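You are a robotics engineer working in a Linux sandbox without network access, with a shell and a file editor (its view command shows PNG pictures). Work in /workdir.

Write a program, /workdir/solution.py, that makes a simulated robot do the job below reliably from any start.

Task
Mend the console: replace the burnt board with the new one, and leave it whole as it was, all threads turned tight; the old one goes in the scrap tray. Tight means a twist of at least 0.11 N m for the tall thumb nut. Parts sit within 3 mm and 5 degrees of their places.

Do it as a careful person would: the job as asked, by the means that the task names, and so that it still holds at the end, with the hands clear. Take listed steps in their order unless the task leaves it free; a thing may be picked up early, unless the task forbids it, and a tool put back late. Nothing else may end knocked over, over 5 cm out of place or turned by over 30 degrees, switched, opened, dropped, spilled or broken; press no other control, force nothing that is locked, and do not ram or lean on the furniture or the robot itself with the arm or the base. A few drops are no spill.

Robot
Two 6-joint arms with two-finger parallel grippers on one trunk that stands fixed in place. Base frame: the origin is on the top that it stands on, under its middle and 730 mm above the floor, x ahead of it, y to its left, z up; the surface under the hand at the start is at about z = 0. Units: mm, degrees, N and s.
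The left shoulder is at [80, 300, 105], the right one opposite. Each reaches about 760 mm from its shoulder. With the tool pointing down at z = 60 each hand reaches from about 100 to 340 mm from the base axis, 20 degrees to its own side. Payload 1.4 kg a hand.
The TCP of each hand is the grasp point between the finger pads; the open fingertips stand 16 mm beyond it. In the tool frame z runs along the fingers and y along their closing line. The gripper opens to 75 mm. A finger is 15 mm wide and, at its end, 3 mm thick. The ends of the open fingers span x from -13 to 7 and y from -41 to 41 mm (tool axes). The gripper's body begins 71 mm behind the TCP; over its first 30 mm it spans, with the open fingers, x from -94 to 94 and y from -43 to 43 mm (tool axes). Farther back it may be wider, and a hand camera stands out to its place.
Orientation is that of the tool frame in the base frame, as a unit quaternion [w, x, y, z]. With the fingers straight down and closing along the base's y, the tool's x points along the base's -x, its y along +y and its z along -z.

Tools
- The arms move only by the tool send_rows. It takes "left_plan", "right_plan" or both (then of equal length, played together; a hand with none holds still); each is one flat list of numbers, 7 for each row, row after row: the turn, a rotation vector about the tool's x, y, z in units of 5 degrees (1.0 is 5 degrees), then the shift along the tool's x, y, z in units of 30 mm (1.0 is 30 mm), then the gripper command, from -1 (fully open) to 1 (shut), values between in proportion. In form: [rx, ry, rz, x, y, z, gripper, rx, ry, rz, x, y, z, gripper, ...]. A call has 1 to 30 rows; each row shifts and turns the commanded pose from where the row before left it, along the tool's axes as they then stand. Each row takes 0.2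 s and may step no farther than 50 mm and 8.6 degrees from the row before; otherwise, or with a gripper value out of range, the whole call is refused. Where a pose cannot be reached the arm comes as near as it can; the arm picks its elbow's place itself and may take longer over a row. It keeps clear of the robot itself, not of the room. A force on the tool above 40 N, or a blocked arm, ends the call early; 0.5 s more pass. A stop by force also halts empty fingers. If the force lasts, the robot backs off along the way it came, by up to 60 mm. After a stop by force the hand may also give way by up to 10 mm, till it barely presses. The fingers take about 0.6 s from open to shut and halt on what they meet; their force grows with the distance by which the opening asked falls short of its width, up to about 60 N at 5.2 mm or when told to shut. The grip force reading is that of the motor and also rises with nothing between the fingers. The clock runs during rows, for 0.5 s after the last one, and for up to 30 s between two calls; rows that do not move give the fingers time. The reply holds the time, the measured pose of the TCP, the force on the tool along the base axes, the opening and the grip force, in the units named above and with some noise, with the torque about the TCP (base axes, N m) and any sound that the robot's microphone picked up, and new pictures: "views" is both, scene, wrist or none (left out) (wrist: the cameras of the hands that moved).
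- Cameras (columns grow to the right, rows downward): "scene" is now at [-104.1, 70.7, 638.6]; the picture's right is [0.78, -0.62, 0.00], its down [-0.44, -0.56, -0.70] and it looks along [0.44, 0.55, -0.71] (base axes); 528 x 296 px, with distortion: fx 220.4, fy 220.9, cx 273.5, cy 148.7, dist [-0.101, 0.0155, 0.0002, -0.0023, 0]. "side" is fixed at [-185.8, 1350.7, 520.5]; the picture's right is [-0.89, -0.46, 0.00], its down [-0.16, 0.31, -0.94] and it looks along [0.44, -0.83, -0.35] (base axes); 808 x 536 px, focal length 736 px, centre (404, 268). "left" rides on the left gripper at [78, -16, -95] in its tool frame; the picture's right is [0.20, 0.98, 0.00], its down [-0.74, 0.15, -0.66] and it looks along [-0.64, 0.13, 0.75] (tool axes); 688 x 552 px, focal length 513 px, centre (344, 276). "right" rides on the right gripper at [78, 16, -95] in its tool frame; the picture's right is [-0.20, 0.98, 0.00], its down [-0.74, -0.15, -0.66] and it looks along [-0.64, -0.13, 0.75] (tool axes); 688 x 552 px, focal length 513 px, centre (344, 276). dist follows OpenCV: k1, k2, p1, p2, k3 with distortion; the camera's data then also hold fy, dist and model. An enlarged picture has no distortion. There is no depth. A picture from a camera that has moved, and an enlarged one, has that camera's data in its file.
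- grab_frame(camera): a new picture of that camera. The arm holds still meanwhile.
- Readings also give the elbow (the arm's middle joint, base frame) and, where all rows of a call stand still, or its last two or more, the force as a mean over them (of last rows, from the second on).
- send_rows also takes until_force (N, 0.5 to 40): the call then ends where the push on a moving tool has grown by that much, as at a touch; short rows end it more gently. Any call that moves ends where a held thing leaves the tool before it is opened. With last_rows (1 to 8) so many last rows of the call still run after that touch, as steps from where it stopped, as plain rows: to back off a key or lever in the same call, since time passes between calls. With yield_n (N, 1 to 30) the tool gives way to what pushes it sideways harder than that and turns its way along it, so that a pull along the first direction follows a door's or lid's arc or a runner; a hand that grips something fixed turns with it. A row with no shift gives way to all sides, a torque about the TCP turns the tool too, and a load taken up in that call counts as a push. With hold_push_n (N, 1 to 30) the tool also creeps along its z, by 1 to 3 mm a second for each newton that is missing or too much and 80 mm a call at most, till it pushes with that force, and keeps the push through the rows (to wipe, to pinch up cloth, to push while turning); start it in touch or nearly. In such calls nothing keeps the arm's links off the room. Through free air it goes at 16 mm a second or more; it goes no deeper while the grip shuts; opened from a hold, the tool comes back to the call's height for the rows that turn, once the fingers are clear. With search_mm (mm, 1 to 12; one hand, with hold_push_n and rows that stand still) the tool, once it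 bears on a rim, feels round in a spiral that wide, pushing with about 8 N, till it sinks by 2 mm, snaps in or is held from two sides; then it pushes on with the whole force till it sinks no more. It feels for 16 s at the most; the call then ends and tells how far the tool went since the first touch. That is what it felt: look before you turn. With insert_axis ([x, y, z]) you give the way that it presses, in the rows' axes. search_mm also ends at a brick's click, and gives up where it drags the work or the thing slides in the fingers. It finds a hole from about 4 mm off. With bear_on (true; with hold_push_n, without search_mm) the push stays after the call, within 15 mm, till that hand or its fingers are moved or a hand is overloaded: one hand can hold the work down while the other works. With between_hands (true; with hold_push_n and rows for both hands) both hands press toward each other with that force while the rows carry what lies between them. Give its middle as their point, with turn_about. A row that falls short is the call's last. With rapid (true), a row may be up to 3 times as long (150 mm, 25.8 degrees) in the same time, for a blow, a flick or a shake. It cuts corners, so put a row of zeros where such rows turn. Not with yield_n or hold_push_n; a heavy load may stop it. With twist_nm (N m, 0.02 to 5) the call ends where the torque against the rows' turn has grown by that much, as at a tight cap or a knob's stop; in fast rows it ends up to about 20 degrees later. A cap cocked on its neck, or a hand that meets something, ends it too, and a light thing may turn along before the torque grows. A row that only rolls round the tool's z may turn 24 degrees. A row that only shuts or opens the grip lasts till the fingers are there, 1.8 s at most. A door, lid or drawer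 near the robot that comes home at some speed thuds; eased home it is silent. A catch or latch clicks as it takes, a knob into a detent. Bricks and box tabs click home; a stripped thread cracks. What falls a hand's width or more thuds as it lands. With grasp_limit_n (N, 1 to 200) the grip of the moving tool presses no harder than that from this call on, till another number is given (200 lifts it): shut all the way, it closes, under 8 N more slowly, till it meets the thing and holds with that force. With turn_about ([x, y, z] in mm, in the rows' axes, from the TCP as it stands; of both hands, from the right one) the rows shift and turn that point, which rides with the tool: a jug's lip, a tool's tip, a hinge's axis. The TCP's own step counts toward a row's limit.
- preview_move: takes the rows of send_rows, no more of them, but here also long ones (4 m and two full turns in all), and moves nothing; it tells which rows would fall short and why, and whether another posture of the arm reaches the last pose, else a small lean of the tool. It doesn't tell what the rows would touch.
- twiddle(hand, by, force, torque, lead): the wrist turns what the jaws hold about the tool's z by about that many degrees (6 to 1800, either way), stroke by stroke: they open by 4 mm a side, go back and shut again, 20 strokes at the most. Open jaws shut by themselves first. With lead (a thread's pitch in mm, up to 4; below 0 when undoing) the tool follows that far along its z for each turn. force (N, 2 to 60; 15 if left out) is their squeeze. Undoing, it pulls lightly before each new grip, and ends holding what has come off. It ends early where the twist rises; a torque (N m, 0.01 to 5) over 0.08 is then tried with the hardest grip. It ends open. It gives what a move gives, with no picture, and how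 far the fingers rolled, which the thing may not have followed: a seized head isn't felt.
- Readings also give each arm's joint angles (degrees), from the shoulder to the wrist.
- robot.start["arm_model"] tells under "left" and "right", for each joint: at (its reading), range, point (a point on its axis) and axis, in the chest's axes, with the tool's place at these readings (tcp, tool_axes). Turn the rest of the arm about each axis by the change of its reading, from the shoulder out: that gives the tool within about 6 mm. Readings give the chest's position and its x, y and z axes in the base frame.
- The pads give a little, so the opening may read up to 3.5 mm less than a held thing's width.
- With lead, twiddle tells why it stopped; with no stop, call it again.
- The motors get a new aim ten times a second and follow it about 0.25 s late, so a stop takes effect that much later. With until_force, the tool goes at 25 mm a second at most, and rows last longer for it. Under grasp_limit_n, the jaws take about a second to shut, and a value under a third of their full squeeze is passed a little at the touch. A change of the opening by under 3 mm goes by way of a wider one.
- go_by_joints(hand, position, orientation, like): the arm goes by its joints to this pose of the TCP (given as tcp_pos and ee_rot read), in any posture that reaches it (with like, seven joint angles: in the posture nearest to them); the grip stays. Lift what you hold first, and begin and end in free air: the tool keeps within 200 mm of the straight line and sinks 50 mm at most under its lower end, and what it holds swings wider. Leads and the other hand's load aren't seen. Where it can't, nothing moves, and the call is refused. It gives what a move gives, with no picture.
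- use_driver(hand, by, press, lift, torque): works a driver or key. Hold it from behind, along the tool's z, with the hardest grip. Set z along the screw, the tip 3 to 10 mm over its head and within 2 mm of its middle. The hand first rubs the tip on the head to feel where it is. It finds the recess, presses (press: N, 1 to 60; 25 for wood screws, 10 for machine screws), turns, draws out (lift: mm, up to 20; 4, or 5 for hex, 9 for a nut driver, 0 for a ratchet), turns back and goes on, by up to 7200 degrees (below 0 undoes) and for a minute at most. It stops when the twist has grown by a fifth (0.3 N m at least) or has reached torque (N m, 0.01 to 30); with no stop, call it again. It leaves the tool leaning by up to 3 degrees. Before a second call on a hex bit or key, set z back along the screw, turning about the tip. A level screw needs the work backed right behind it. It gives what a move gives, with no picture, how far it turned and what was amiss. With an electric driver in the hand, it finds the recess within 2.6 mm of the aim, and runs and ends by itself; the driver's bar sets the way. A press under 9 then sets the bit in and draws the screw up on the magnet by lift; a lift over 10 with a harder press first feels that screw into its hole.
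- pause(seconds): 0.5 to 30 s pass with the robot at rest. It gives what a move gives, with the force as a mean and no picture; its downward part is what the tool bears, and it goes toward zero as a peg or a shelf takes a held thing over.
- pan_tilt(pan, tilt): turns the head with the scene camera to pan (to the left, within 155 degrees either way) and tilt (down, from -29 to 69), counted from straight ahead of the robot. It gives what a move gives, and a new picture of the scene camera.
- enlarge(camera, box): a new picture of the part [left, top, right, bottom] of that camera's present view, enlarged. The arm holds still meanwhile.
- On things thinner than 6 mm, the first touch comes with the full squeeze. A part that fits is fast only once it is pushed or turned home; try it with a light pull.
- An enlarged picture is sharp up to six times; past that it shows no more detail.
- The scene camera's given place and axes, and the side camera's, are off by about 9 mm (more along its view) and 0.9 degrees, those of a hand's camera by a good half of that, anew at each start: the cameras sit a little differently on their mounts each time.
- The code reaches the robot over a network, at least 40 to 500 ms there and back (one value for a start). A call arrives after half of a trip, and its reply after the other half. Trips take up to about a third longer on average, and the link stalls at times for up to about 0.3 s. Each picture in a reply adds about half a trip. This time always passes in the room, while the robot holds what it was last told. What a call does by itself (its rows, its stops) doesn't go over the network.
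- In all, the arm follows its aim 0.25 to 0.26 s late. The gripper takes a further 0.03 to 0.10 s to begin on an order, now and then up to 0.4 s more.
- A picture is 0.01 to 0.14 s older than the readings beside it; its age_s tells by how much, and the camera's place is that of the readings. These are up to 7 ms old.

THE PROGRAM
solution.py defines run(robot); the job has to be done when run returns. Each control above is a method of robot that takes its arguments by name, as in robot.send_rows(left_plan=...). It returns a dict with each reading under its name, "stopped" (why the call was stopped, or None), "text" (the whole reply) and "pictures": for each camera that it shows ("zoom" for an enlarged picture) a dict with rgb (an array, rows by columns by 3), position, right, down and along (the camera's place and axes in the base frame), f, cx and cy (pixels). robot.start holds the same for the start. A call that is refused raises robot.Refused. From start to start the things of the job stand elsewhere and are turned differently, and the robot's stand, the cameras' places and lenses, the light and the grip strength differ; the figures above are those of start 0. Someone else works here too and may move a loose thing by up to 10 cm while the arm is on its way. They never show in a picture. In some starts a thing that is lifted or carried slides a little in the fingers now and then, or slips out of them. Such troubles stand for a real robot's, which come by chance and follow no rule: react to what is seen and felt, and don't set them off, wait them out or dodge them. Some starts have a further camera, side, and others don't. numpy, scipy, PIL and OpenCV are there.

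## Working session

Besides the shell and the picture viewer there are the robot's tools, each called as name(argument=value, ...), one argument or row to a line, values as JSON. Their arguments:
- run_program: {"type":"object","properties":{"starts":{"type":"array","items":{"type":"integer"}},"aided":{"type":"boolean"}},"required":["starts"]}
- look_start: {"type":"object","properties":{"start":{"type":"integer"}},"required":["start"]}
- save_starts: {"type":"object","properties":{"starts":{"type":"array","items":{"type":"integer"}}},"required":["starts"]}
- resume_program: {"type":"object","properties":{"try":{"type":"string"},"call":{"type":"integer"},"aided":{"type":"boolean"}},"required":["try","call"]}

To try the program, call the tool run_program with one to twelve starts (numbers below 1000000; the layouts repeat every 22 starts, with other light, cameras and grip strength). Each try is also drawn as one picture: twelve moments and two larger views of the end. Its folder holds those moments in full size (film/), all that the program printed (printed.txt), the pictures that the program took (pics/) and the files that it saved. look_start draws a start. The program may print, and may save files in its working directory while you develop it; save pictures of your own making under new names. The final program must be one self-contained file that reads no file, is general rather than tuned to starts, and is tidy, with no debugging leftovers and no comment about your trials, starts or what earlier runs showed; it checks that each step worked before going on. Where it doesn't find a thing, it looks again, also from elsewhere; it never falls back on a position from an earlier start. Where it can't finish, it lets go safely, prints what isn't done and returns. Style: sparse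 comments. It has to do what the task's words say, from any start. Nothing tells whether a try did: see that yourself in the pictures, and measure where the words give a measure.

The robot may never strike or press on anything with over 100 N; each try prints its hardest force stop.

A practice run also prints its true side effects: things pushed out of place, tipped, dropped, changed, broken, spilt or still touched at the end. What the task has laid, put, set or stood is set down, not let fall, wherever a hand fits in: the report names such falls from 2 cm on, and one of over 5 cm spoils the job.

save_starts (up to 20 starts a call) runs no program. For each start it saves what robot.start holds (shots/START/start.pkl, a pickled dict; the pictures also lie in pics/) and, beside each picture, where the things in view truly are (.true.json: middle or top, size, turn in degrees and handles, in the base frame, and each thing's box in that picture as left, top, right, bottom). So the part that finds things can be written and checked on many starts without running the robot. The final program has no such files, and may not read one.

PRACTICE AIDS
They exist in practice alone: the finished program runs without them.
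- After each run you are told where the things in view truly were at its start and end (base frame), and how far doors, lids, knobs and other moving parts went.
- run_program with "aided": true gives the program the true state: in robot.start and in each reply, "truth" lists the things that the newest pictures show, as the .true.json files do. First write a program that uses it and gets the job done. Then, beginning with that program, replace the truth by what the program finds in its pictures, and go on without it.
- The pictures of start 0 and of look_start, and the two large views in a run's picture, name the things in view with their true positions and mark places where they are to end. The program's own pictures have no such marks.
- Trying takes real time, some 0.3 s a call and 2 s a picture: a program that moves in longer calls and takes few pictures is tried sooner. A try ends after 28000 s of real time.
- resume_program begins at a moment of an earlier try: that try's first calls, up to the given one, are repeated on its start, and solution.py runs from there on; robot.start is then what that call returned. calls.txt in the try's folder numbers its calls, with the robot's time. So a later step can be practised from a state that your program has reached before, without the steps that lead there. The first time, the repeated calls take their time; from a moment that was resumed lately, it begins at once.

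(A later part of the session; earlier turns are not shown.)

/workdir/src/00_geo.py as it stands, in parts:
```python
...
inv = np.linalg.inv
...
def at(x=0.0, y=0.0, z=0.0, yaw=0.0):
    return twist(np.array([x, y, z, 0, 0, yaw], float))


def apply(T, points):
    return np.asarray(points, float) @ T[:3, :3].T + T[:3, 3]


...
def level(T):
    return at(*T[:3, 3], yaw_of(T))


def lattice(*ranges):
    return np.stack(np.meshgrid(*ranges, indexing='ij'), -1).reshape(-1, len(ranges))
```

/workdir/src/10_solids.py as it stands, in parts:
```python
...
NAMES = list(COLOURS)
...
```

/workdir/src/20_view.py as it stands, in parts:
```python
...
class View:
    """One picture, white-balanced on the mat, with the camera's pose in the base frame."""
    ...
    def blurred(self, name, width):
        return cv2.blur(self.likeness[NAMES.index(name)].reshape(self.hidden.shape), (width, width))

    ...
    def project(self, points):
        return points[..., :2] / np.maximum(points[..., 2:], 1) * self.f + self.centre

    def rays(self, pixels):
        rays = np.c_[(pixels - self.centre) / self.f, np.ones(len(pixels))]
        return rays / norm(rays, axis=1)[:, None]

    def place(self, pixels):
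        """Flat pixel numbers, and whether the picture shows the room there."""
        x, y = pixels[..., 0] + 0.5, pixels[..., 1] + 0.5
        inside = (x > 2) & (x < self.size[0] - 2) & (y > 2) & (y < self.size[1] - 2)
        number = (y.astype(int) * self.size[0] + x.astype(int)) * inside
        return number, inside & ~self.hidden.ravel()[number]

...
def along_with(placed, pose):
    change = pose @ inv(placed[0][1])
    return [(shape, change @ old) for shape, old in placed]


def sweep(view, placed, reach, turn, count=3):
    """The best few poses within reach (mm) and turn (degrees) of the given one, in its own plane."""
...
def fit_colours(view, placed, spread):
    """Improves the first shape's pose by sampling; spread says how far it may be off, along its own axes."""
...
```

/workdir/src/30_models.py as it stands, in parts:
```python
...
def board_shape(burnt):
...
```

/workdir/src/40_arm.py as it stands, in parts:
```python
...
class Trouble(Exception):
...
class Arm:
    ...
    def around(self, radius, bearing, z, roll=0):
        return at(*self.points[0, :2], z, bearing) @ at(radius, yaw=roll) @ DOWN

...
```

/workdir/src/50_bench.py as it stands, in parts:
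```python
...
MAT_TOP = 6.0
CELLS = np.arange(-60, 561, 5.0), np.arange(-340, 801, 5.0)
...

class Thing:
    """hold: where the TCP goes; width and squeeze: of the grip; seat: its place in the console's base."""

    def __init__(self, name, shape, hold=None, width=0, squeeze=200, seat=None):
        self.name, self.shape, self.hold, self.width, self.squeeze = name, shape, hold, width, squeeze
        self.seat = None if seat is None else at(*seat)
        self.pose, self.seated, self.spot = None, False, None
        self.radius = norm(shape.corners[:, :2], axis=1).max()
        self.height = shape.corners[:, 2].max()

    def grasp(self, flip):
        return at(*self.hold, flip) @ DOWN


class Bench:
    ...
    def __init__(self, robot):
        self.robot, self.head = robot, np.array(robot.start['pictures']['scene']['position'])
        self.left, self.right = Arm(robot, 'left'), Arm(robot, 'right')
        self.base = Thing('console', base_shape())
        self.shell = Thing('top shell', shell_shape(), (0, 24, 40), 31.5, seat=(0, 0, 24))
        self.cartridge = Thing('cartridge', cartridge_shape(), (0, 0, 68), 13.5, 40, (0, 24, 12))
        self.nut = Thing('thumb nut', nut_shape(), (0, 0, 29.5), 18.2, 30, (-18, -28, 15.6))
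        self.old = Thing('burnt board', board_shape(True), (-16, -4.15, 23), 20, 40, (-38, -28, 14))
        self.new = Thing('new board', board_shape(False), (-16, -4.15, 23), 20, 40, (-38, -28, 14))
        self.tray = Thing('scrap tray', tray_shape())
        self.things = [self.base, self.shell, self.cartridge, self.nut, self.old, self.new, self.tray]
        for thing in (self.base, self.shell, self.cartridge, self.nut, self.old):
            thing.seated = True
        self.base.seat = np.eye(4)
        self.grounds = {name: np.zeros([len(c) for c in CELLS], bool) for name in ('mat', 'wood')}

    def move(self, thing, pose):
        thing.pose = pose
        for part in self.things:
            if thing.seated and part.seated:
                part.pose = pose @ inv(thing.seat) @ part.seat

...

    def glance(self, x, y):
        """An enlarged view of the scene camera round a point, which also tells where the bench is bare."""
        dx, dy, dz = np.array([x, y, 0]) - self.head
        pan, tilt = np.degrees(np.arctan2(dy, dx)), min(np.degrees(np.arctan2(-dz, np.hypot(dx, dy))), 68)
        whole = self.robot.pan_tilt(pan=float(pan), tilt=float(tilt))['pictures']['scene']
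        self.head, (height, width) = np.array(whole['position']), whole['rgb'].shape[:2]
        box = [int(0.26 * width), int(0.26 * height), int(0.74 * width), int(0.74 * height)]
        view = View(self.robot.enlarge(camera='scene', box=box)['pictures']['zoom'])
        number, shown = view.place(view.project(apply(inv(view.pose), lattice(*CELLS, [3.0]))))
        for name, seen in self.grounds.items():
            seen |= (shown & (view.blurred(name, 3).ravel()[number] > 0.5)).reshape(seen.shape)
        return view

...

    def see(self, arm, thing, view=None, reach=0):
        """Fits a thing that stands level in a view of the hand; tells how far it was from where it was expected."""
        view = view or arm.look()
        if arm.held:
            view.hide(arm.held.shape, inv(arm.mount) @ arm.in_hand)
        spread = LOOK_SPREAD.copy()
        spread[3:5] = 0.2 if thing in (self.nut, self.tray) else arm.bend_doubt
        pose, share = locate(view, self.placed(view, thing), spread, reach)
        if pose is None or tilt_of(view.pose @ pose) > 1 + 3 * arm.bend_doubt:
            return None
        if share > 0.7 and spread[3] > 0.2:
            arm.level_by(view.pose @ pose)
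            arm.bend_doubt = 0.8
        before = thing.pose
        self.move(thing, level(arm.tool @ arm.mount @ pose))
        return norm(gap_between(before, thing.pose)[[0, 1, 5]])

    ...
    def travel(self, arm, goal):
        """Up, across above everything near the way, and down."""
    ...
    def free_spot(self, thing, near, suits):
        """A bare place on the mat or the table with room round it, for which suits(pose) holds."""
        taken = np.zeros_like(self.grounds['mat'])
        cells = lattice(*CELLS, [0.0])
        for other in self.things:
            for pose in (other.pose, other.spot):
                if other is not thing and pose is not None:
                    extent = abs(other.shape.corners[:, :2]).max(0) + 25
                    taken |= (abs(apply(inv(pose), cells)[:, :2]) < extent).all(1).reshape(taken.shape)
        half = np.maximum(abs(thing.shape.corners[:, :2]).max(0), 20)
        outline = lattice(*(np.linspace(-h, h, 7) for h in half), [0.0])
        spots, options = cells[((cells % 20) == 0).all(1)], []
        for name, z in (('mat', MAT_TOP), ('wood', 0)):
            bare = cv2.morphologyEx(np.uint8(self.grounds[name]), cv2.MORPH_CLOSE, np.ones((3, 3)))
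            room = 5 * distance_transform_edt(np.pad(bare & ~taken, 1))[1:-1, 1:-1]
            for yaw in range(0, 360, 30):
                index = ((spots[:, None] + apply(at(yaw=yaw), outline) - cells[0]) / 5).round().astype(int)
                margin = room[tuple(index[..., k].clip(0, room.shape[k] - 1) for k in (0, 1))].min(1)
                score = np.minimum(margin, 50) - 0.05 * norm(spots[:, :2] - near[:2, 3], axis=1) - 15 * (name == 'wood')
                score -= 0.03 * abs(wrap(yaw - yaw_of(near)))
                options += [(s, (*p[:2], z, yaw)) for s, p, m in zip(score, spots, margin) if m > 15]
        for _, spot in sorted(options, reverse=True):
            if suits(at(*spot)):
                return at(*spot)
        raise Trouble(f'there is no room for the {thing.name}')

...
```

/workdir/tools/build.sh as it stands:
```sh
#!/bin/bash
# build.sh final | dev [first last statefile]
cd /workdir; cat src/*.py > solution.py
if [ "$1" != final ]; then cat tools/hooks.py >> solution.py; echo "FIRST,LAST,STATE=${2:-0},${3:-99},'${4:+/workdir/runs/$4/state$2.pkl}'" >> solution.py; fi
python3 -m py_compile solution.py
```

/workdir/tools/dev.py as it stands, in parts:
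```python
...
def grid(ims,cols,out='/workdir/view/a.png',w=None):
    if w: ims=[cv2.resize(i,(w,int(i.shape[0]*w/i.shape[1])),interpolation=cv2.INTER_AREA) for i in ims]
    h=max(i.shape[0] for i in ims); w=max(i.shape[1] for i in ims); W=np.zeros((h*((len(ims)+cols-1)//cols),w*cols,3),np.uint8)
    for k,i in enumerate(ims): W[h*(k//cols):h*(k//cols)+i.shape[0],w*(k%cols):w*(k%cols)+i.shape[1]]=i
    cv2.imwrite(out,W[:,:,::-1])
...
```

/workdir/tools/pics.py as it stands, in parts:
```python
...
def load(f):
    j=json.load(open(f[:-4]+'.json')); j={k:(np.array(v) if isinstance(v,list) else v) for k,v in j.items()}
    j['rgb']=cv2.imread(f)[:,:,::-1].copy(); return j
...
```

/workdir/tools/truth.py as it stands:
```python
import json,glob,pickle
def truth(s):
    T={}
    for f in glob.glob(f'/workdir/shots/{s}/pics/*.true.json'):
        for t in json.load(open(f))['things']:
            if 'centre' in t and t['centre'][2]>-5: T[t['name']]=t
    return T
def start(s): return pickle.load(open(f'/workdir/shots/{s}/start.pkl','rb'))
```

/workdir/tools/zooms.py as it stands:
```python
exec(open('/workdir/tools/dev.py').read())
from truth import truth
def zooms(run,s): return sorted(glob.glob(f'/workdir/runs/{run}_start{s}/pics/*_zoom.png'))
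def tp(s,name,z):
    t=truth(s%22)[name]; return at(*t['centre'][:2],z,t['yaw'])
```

View /workdir/view/a.png

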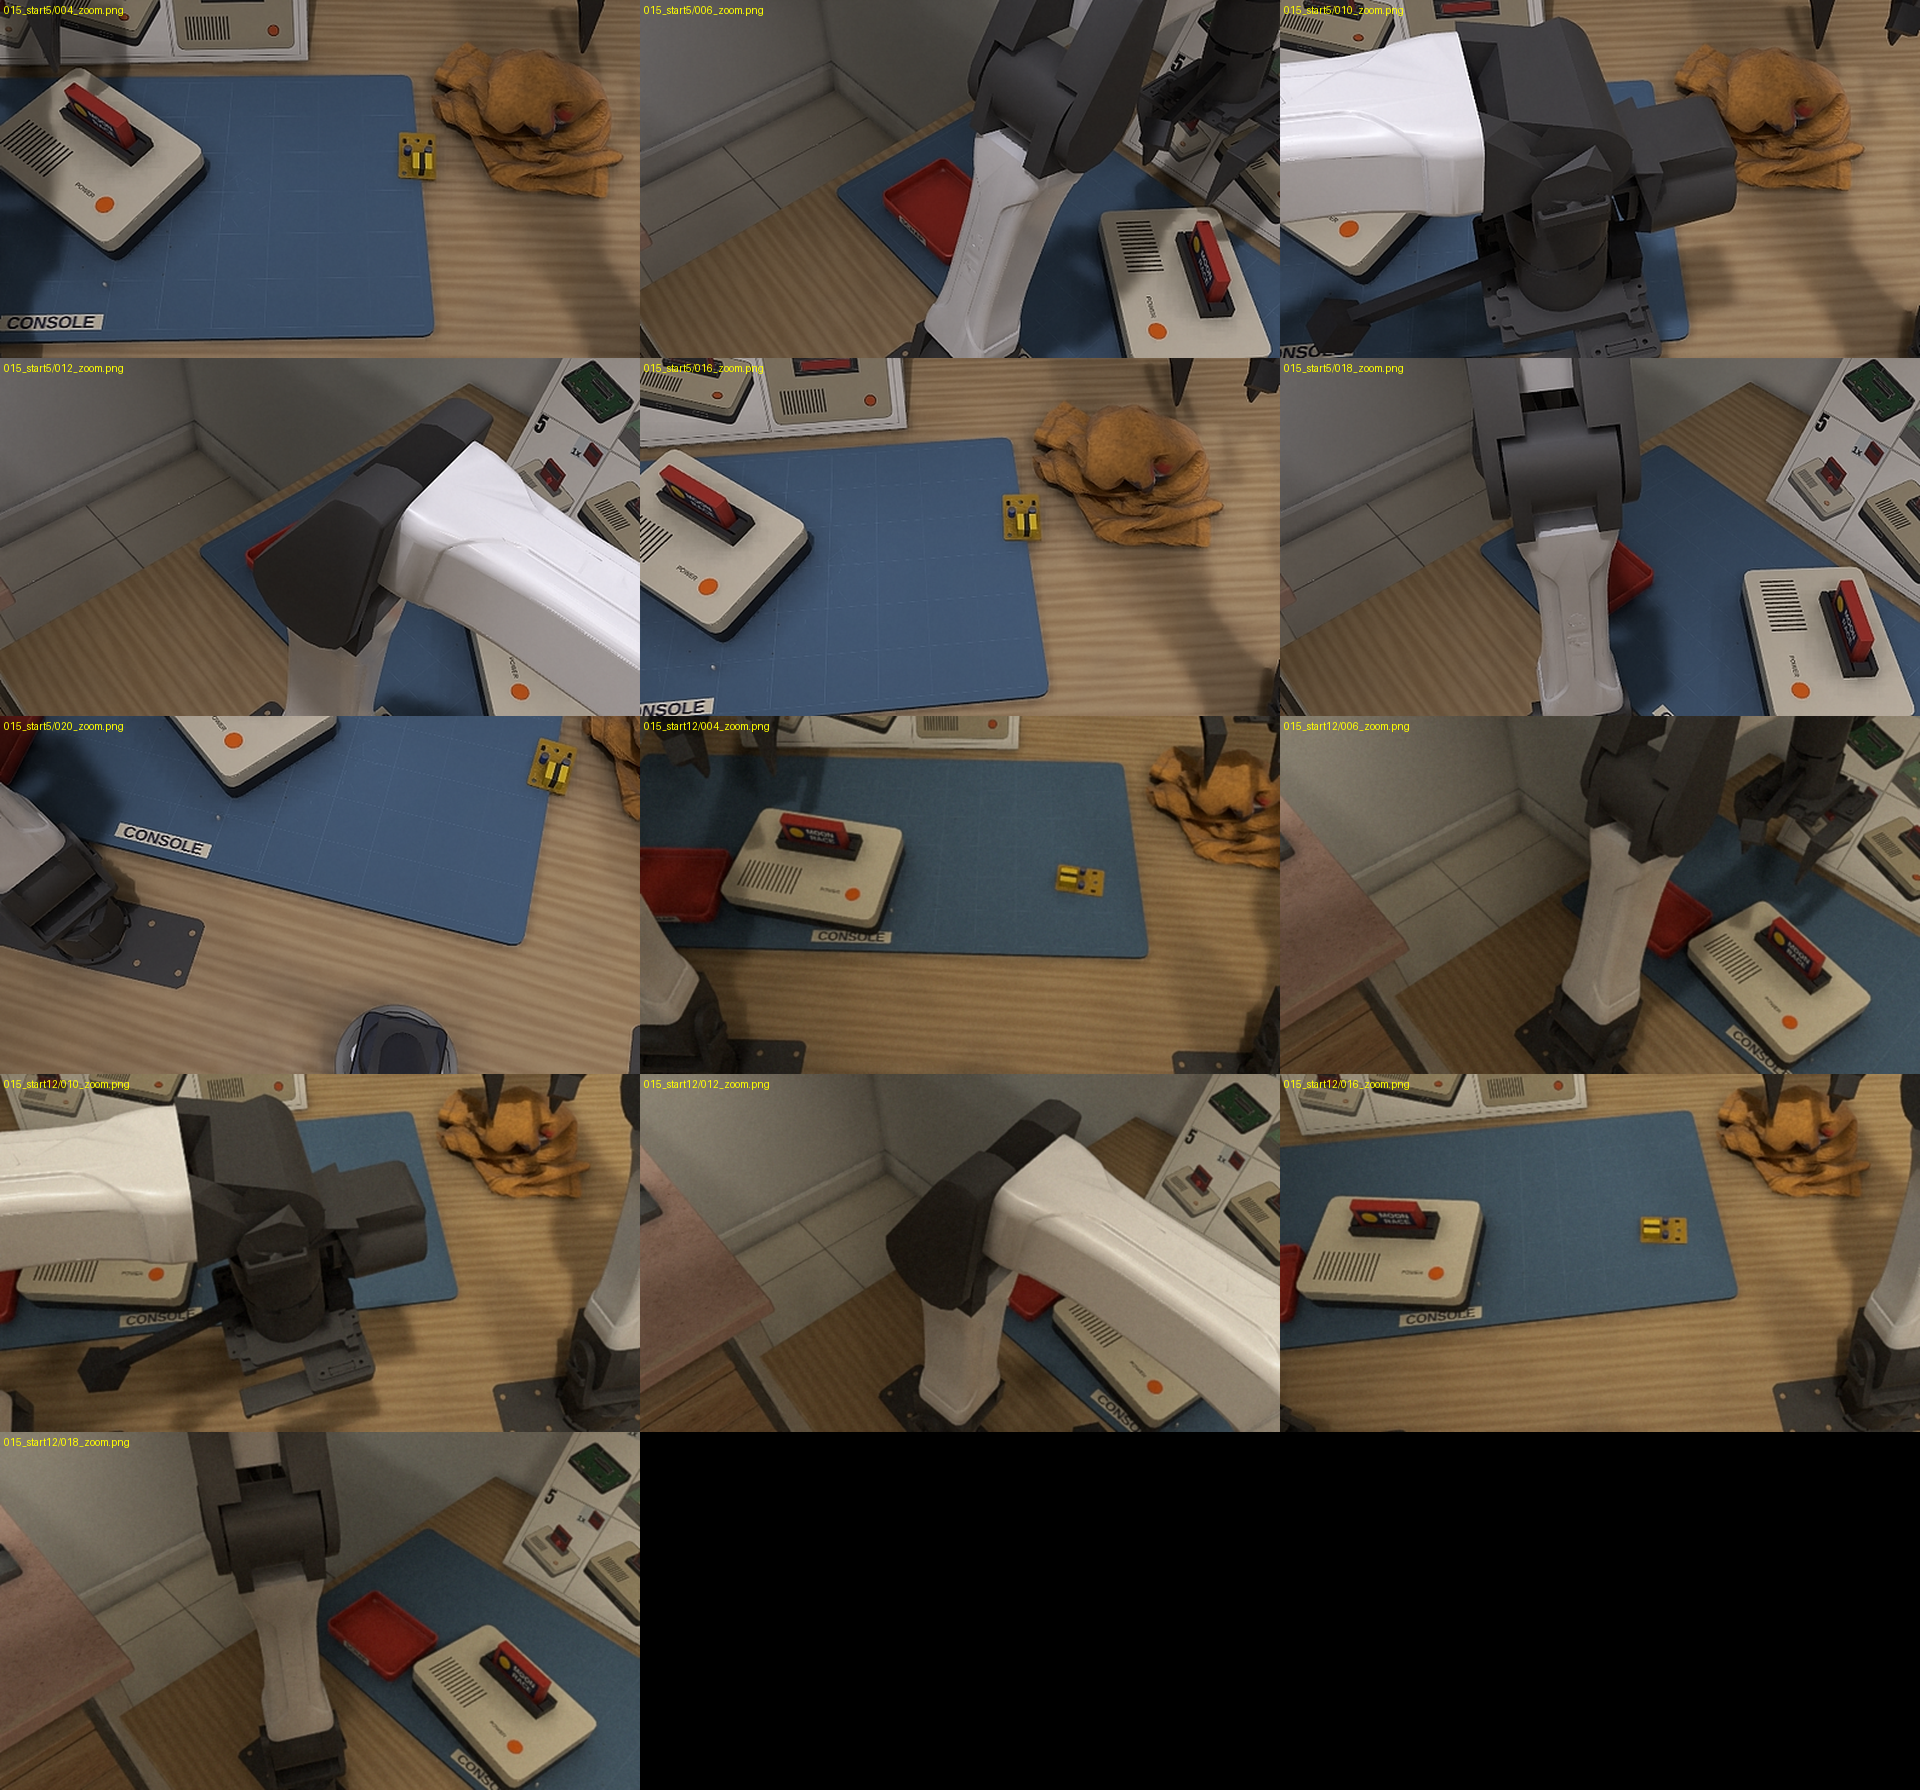

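```bash
cd /workdir && export OMP_NUM_THREADS=1 && cat > /tmp/g.py <<'E'
exec(open('/workdir/tools/zooms.py').read())
ims=[]
for s in (0,1,5,9,14,15,20):
    arms,th,rest,c,st=pickle.load(open(f'/workdir/runs/015_start{s}/state1.pkl','rb'))
    g=rest['grounds']; im=np.zeros((*g['mat'].shape,3),np.uint8); im[g['mat']]+=np.uint8([0,0,200]); im[g['wood']]+=np.uint8([160,120,0])
    ims.append(cv2.resize(im[::-1,::-1].copy(),None,fx=2,fy=2,interpolation=cv2.INTER_NEAREST))
grid(ims,3)
E
python3 /tmp/g.py
```

```text
(no output)
```

View /workdir/view/a.png

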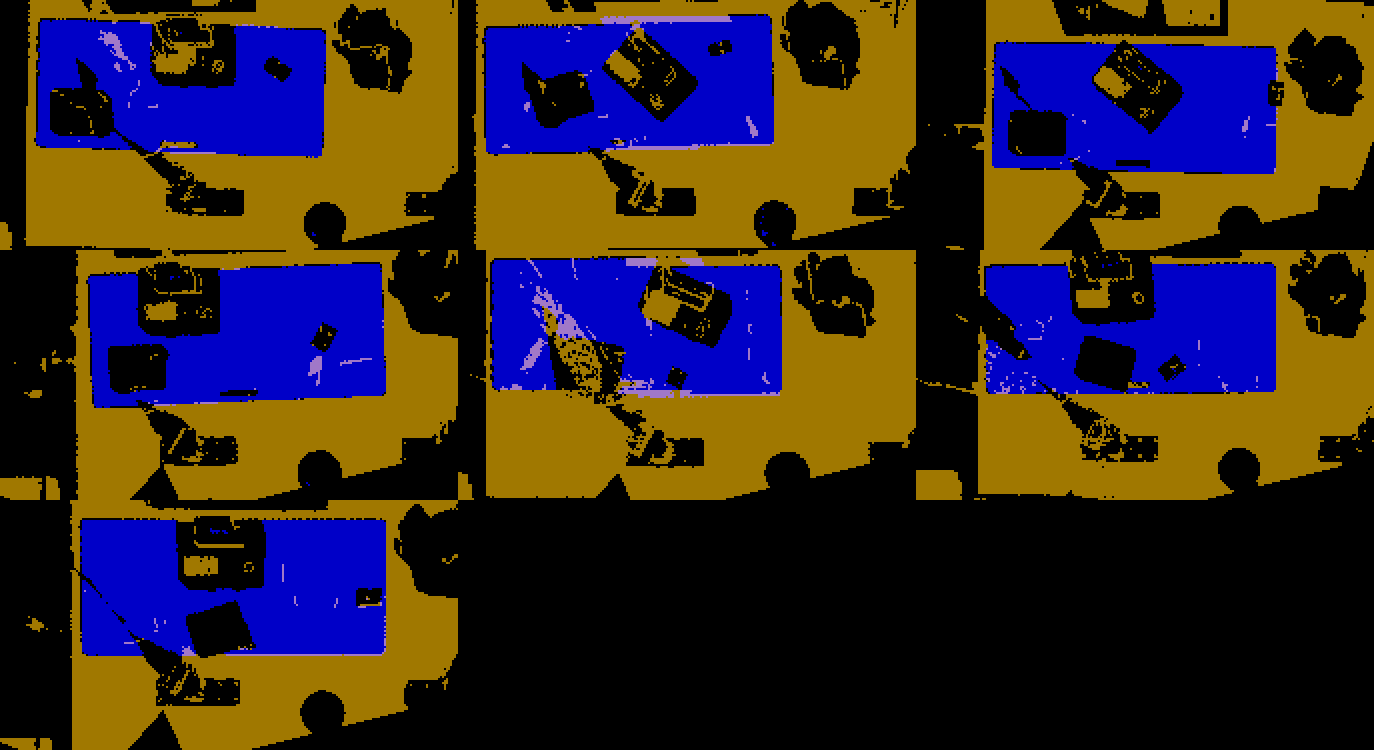

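```bash
cd /workdir && export OMP_NUM_THREADS=1 && python3 - <<'E'
s=open('src/50_bench.py').read()
a=s.index("    def glance("); b=s.index("    def see(self")
s=s[:a]+'''    def glance(self, x, y, share=0.48):
        """An enlarged view of the scene camera round a point, which also tells where the bench is bare."""
        dx, dy, dz = np.array([x, y, 0]) - self.head
        pan, tilt = np.degrees(np.arctan2(dy, dx)), min(np.degrees(np.arctan2(-dz, np.hypot(dx, dy))), 68)
        whole = self.robot.pan_tilt(pan=float(pan), tilt=float(tilt))['pictures']['scene']
        self.head, size = np.array(whole['position']), np.array(whole['rgb'].shape[1::-1])
        box = np.r_[size * (1 - share) / 2, size * (1 + share) / 2].astype(int).tolist()
        view = View(self.robot.enlarge(camera='scene', box=box)['pictures']['zoom'])
        number, shown = view.place(view.project(apply(inv(view.pose), lattice(*CELLS, [3.0]))))
        for name, seen in self.grounds.items():
            seen |= (shown & (view.blurred(name, 3).ravel()[number] > 0.5)).reshape(seen.shape)
        return view

    def spot_in(self, view, thing):
        """The likeliest pose of a thing in a view of the scene camera, and its score."""
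        z = MAT_TOP + (thing.seat[2, 3] if thing.seated else 0)
        placed, best = self.placed(view, thing, at(*view.on_level(view.centre[None], z)[0])), (None, 0)
        for start in sweep(view, placed, min(400, 2.3e5 / view.f), 180, 5):
            pose, score = fit_colours(view, along_with(placed, start), np.array([8, 8, 0.1, 0.1, 0.1, 8]))
            pose = level(view.pose @ pose)
            if score > best[1] and on_bench(pose[:3, 3]):
                best = pose, score
        return best

    def patches(self, view, thing):
        """Places on the bench that have the colours of a small thing."""
        width = int(thing.radius * view.f / 750)
        strength = sum(view.blurred(NAMES[colour], width) for colour in {s.colour for s in thing.shape.solids[:2]})
        peaks = np.argwhere((strength > 0.15) & (strength == cv2.dilate(strength, np.ones((4 * width,) * 2))))
        peaks = peaks[np.argsort(-strength[tuple(peaks.T)])]
        return [place for place in view.on_level(peaks[:, ::-1], MAT_TOP + thing.height / 2) if on_bench(place)][:3]

    def search(self, things, points):
        """Looks from the head, with the left arm swung to one side or another, until each thing is seen well."""
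        best = {thing: (None, 0.5) for thing in things}

        def weigh(view, thing):
            best[thing] = max(best[thing], self.spot_in(view, thing), key=lambda found: found[1])

        for bearing in (100, 0, -70):
            self.travel(self.left, self.left.around(230, bearing, 150))
            for view in [self.glance(*point) for point in points]:
                for thing in things:
                    if thing.radius > 50:
                        weigh(view, thing)
                        continue
                    for place in self.patches(view, thing):
                        if best[thing][1] < 0.6:
                            weigh(self.glance(*place[:2], 0.17), thing)
            if all(score > 0.6 for _, score in best.values()):
                break
        for thing, (pose, _) in best.items():
            if pose is None:
                raise Trouble(f'the {thing.name} is nowhere to be seen')
            self.move(thing, pose)

'''+s[b:]
s=s.replace('''class Thing:''','''def on_bench(place):
    return 0 < place[0] < 540 and -300 < place[1] < 740


class Thing:''')
s=s.replace("extent = abs(other.shape.corners[:, :2]).max(0) + 25","extent = abs(other.shape.corners[:, :2]).max(0) + (50 if 70 < max(thing.height, other.height) else 12)")
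s=s.replace("if m > 15]","if m > 9]")
open('src/50_bench.py','w').write(s)
s=open('src/20_view.py').read()
s=s.replace('''    def place(self, pixels):''','''    def on_level(self, pixels, z):
        ways = self.rays(pixels) @ self.pose[:3, :3].T
        return self.pose[:3, 3] + ways * (z - self.pose[2, 3]) / np.minimum(ways[:, 2:], -0.01)

    def place(self, pixels):''')
open('src/20_view.py','w').write(s)
E
cat > /tmp/g.py <<'E'
exec(open('/workdir/tools/zooms.py').read())
class J(Bench):
    def __init__(s): pass
j=J(); new=Thing('n',board_shape(False))
for s in (0,1,5,9,12,14,15,20):
    print(s,tp(s,'new board',6)[:2,3])
    for f in zooms('015',s): print('   ',[p[:2].round() for p in j.patches(View(load(f)),new)])
E
python3 /tmp/g.py | sed 's/array//g' | head -70
```

```text
0 [389. 117.]
    [([380., 114.]), ([405., -93.])]
    [([387., 116.])]
    []
    []
    [([378., 112.]), ([406., -93.])]
    [([388., 117.])]
    [([403., 122.]), ([401., 122.]), ([ 409., -102.])]
1 [444. 133.]
    [([438., 146.]), ([413., -68.]), ([ 433., -175.])]
    [([420., 160.])]
    [([424., -75.]), ([ 436., -175.])]
    []
    [([439., 154.]), ([409., -67.]), ([ 436., -174.])]
    [([420., 160.])]
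    [([408., -77.]), ([ 427., -173.])]
5 [343. -94.]
    [([310., -96.])]
    []
    [([ 335., -191.])]
    []
    [([315., -96.])]
    []
    [([310., -99.]), ([ 355., -182.])]
9 [333. -13.]
    [([327.,  -3.]), ([ 426., -234.])]
    []
    [([ 425., -232.])]
    []
    [([327.,  -2.]), ([ 425., -232.])]
    []
    [([326.,  -3.])]
12 [ 312. -113.]
    [([333., -92.]), ([ 431., -292.])]
    []
    [([ 436., -288.])]
    []
    [([334., -94.]), ([332., -94.]), ([ 434., -291.])]
    []
14 [241. 268.]
    [([214., 263.]), ([ 399., -108.])]
    [([233., 254.])]
    [([240., 249.])]
    [([257., 245.])]
    [([241., 249.]), ([ 399., -103.])]
    [([257., 244.])]
    [([250., 249.]), ([ 409., -112.])]
15 [259. 167.]
    [([251., 171.]), ([ 418., -195.])]
    [([256., 176.])]
    [([252., 170.]), ([ 417., -192.])]
    [([257., 176.])]
    [([251., 170.]), ([ 418., -191.])]
    [([255., 177.])]
    [([251., 170.]), ([ 418., -191.])]
20 [ 286. -108.]
    [([ 311., -131.]), ([ 401., -249.])]
    []
    [([ 396., -250.])]
    []
    [([ 310., -132.]), ([ 395., -250.])]
    []
    [([ 314., -129.])]
```

```bash
cd /workdir && tools/build.sh dev
```

```text
(no output)
```

run_program(
  starts=[0,5,12,20],
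)

```text
start 0: the program ran to its end; ended at 33 s after 19 calls; force stops 0; side effects: none; picture: runs/016_start0/film.png
truly, at the start (base frame, mm): console base middle [401.0, 313.0, 21.0], turned -91.0 degrees; new board middle [389.0, 117.0, 14.0], turned -124.0 degrees; top shell middle [401.0, 313.0, 47.0], turned -91.0 degrees; game cartridge middle [425.0, 312.0, 57.0], turned -91.0 degrees; scrap tray top [267.0, 598.0, 10.0], turned -91.0 degrees; project mat middle [342.0, 361.0, 6.0], turned -91.0 degrees; orange t-shirt middle [436.0, -117.0, 32.0], its own corners (two of the hem, then the upper outer ends) [[440.0, -196.0, 1.0], [432.0, -124.0, 1.0], [534.0, -68.0, 1.0], [359.0, -172.0, 1.0]], the middle of its top edge [458.0, -33.0, 5.0], 20% lying open; console leaflet middle [625.0, 384.0, 133.0], turned -89.0 degrees; scrap tray middle [267.0, 598.0, 17.0], turned -91.0 degrees; project mat middle [395.0, 280.0, -247.0], turned -90.0 degrees
truly, at the end (base frame, mm): console base middle [401.0, 313.0, 21.0], turned -91.0 degrees; new board middle [389.0, 117.0, 14.0], turned -124.0 degrees; top shell middle [401.0, 313.0, 47.0], turned -91.0 degrees; game cartridge middle [425.0, 312.0, 57.0], turned -91.0 degrees; scrap tray top [267.0, 598.0, 10.0], turned -91.0 degrees; orange t-shirt middle [436.0, -117.0, 32.0], its own corners (two of the hem, then the upper outer ends) [[440.0, -196.0, 1.0], [432.0, -124.0, 1.0], [534.0, -68.0, 1.0], [359.0, -172.0, 1.0]], the middle of its top edge [458.0, -33.0, 5.0], 20% lying open; project mat middle [342.0, 361.0, 6.0], turned -91.0 degrees
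Stopped: the scrap tray is nowhere to be seen. Not done: find the parts, plan, take the cartridge out, take the top shell off, undo the thumb nut, put the burnt board in the scrap tray, peek.

start 5: the program ran to its end; ended at 265 s after 149 calls; force stops 0; side effects: console mat is still touched; picture: runs/016_start5/film.png
truly, at the start (base frame, mm): console base middle [333.0, 244.0, 21.0], turned -129.0 degrees; new board middle [343.0, -94.0, 14.0], turned -5.0 degrees; top shell middle [333.0, 244.0, 47.0], turned -129.0 degrees; game cartridge middle [352.0, 229.0, 57.0], turned -129.0 degrees; scrap tray top [229.0, 501.0, 10.0], turned -91.0 degrees; orange t-shirt middle [386.0, -217.0, 32.0], its own corners (two of the hem, then the upper outer ends) [[390.0, -296.0, 1.0], [382.0, -224.0, 1.0], [484.0, -168.0, 1.0], [309.0, -272.0, 1.0]], the middle of its top edge [408.0, -133.0, 5.0], 20% lying open; project mat middle [306.0, 265.0, 6.0], turned -91.0 degrees; console leaflet middle [585.0, 234.0, 133.0], turned -90.0 degrees; scrap tray middle [229.0, 501.0, 17.0], turned -91.0 degrees
truly, at the end (base frame, mm): console base middle [417.0, 285.0, 21.0], turned -73.0 degrees; new board middle [343.0, -94.0, 14.0], turned -5.0 degrees; tall thumb nut middle [385.0, 294.0, 35.0], turned 123.0 degrees; top shell middle [302.0, 46.0, 23.0], turned 178.0 degrees; game cartridge middle [29.0, 493.0, 39.0], turned -122.0 degrees; burnt board middle [374.0, 311.0, 28.0], turned -55.0 degrees; scrap tray top [229.0, 501.0, 10.0], turned -91.0 degrees; orange t-shirt middle [386.0, -217.0, 32.0], its own corners (two of the hem, then the upper outer ends) [[390.0, -296.0, 1.0], [382.0, -224.0, 1.0], [484.0, -168.0, 1.0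], [309.0, -272.0, 1.0]], the middle of its top edge [408.0, -133.0, 5.0], 20% lying open; scrap tray middle [229.0, 501.0, 17.0], turned -91.0 degrees; project mat middle [306.0, 265.0, 6.0], turned -91.0 degrees; console leaflet middle [601.0, 238.0, 133.0], turned -90.0 degrees
Stopped: nothing bears the thumb nut. Not done: undo the thumb nut, put the burnt board in the scrap tray, peek.

start 12: the program ran to its end; ended at 252 s after 138 calls; force stops 0; side effects: console mat is still touched; picture: runs/016_start12/film.png
truly, at the start (base frame, mm): console base middle [304.0, 219.0, 21.0], turned -100.0 degrees; new board middle [312.0, -113.0, 14.0], turned -99.0 degrees; top shell middle [304.0, 219.0, 47.0], turned -100.0 degrees; game cartridge middle [328.0, 215.0, 57.0], turned -100.0 degrees; scrap tray top [285.0, 405.0, 10.0], turned -90.0 degrees; orange t-shirt middle [436.0, -317.0, 32.0], its own corners (two of the hem, then the upper outer ends) [[440.0, -396.0, 1.0], [432.0, -324.0, 1.0], [534.0, -268.0, 1.0], [359.0, -372.0, 1.0]], the middle of its top edge [458.0, -233.0, 5.0], 20% lying open; project mat middle [365.0, 170.0, 6.0], turned -90.0 degrees; scrap tray middle [285.0, 405.0, 17.0], turned -90.0 degrees; console leaflet middle [644.0, 177.0, 133.0], turned -89.0 degrees
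truly, at the end (base frame, mm): console base middle [304.0, 219.0, 21.0], turned -100.0 degrees; new board middle [312.0, -113.0, 14.0], turned -99.0 degrees; tall thumb nut middle [279.0, 242.0, 35.0], turned -14.0 degrees; top shell middle [362.0, 19.0, 23.0], turned 2.0 degrees; game cartridge middle [459.0, 439.0, 45.0], turned -87.0 degrees; burnt board middle [283.0, 261.0, 28.0], turned -100.0 degrees; scrap tray top [285.0, 405.0, 10.0], turned -90.0 degrees; orange t-shirt middle [436.0, -317.0, 32.0], its own corners (two of the hem, then the upper outer ends) [[440.0, -396.0, 1.0], [432.0, -324.0, 1.0], [534.0, -268.0, 1.0], [359.0, -372.0, 1.0]], the middle of its top edge [458.0, -233.0, 5.0], 20% lying open; project mat middle [365.0, 170.0, 6.0], turned -90.0 degrees; console leaflet middle [644.0, 177.0, 133.0], turned -89.0 degrees; scrap tray middle [285.0, 405.0, 17.0], turned -90.0 degrees
Stopped: nothing bears the thumb nut. Not done: undo the thumb nut, put the burnt board in the scrap tray, peek.

start 20: the program ran to its end; ended at 294 s after 165 calls; force stops 0; side effects: console burnt is still touched; picture: runs/016_start20/film.png
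truly, at the start (base frame, mm): console base middle [363.0, 229.0, 21.0], turned -88.0 degrees; new board middle [286.0, -108.0, 14.0], turned 85.0 degrees; top shell middle [363.0, 229.0, 47.0], turned -88.0 degrees; game cartridge middle [387.0, 230.0, 57.0], turned -88.0 degrees; scrap tray top [201.0, 244.0, 10.0], turned 108.0 degrees; orange t-shirt middle [386.0, -267.0, 32.0], its own corners (two of the hem, then the upper outer ends) [[390.0, -346.0, 1.0], [382.0, -274.0, 1.0], [484.0, -218.0, 1.0], [309.0, -322.0, 1.0]], the middle of its top edge [408.0, -183.0, 5.0], 20% lying open; project mat middle [310.0, 211.0, 6.0], turned -90.0 degrees; console leaflet middle [590.0, 201.0, 133.0], turned -91.0 degrees; scrap tray middle [201.0, 244.0, 17.0], turned 108.0 degrees
truly, at the end (base frame, mm): console base middle [238.0, 288.0, 58.0], turned 1.0 degrees; new board middle [286.0, -108.0, 14.0], turned 85.0 degrees; tall thumb nut middle [229.0, 260.0, 79.0], turned 153.0 degrees; top shell middle [386.0, 24.0, 23.0], turned 1.0 degrees; game cartridge middle [401.0, 457.0, 45.0], turned -29.0 degrees; burnt board middle [213.0, 263.0, 86.0], turned -12.0 degrees; scrap tray top [201.0, 244.0, 10.0], turned 108.0 degrees; orange t-shirt middle [386.0, -267.0, 32.0], its own corners (two of the hem, then the upper outer ends) [[390.0, -346.0, 1.0], [382.0, -274.0, 1.0], [484.0, -218.0, 1.0], [309.0, -322.0, 1.0]], the middle of its top edge [408.0, -183.0, 5.0], 20% lying open; scrap tray middle [201.0, 244.0, 17.0], turned 108.0 degrees; project mat middle [310.0, 211.0, 6.0], turned -90.0 degrees; console leaflet middle [590.0, 201.0, 133.0], turned -91.0 degrees
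Stopped: the hand does not find the scrap tray. Not done: put the burnt board in the scrap tray, peek.
```

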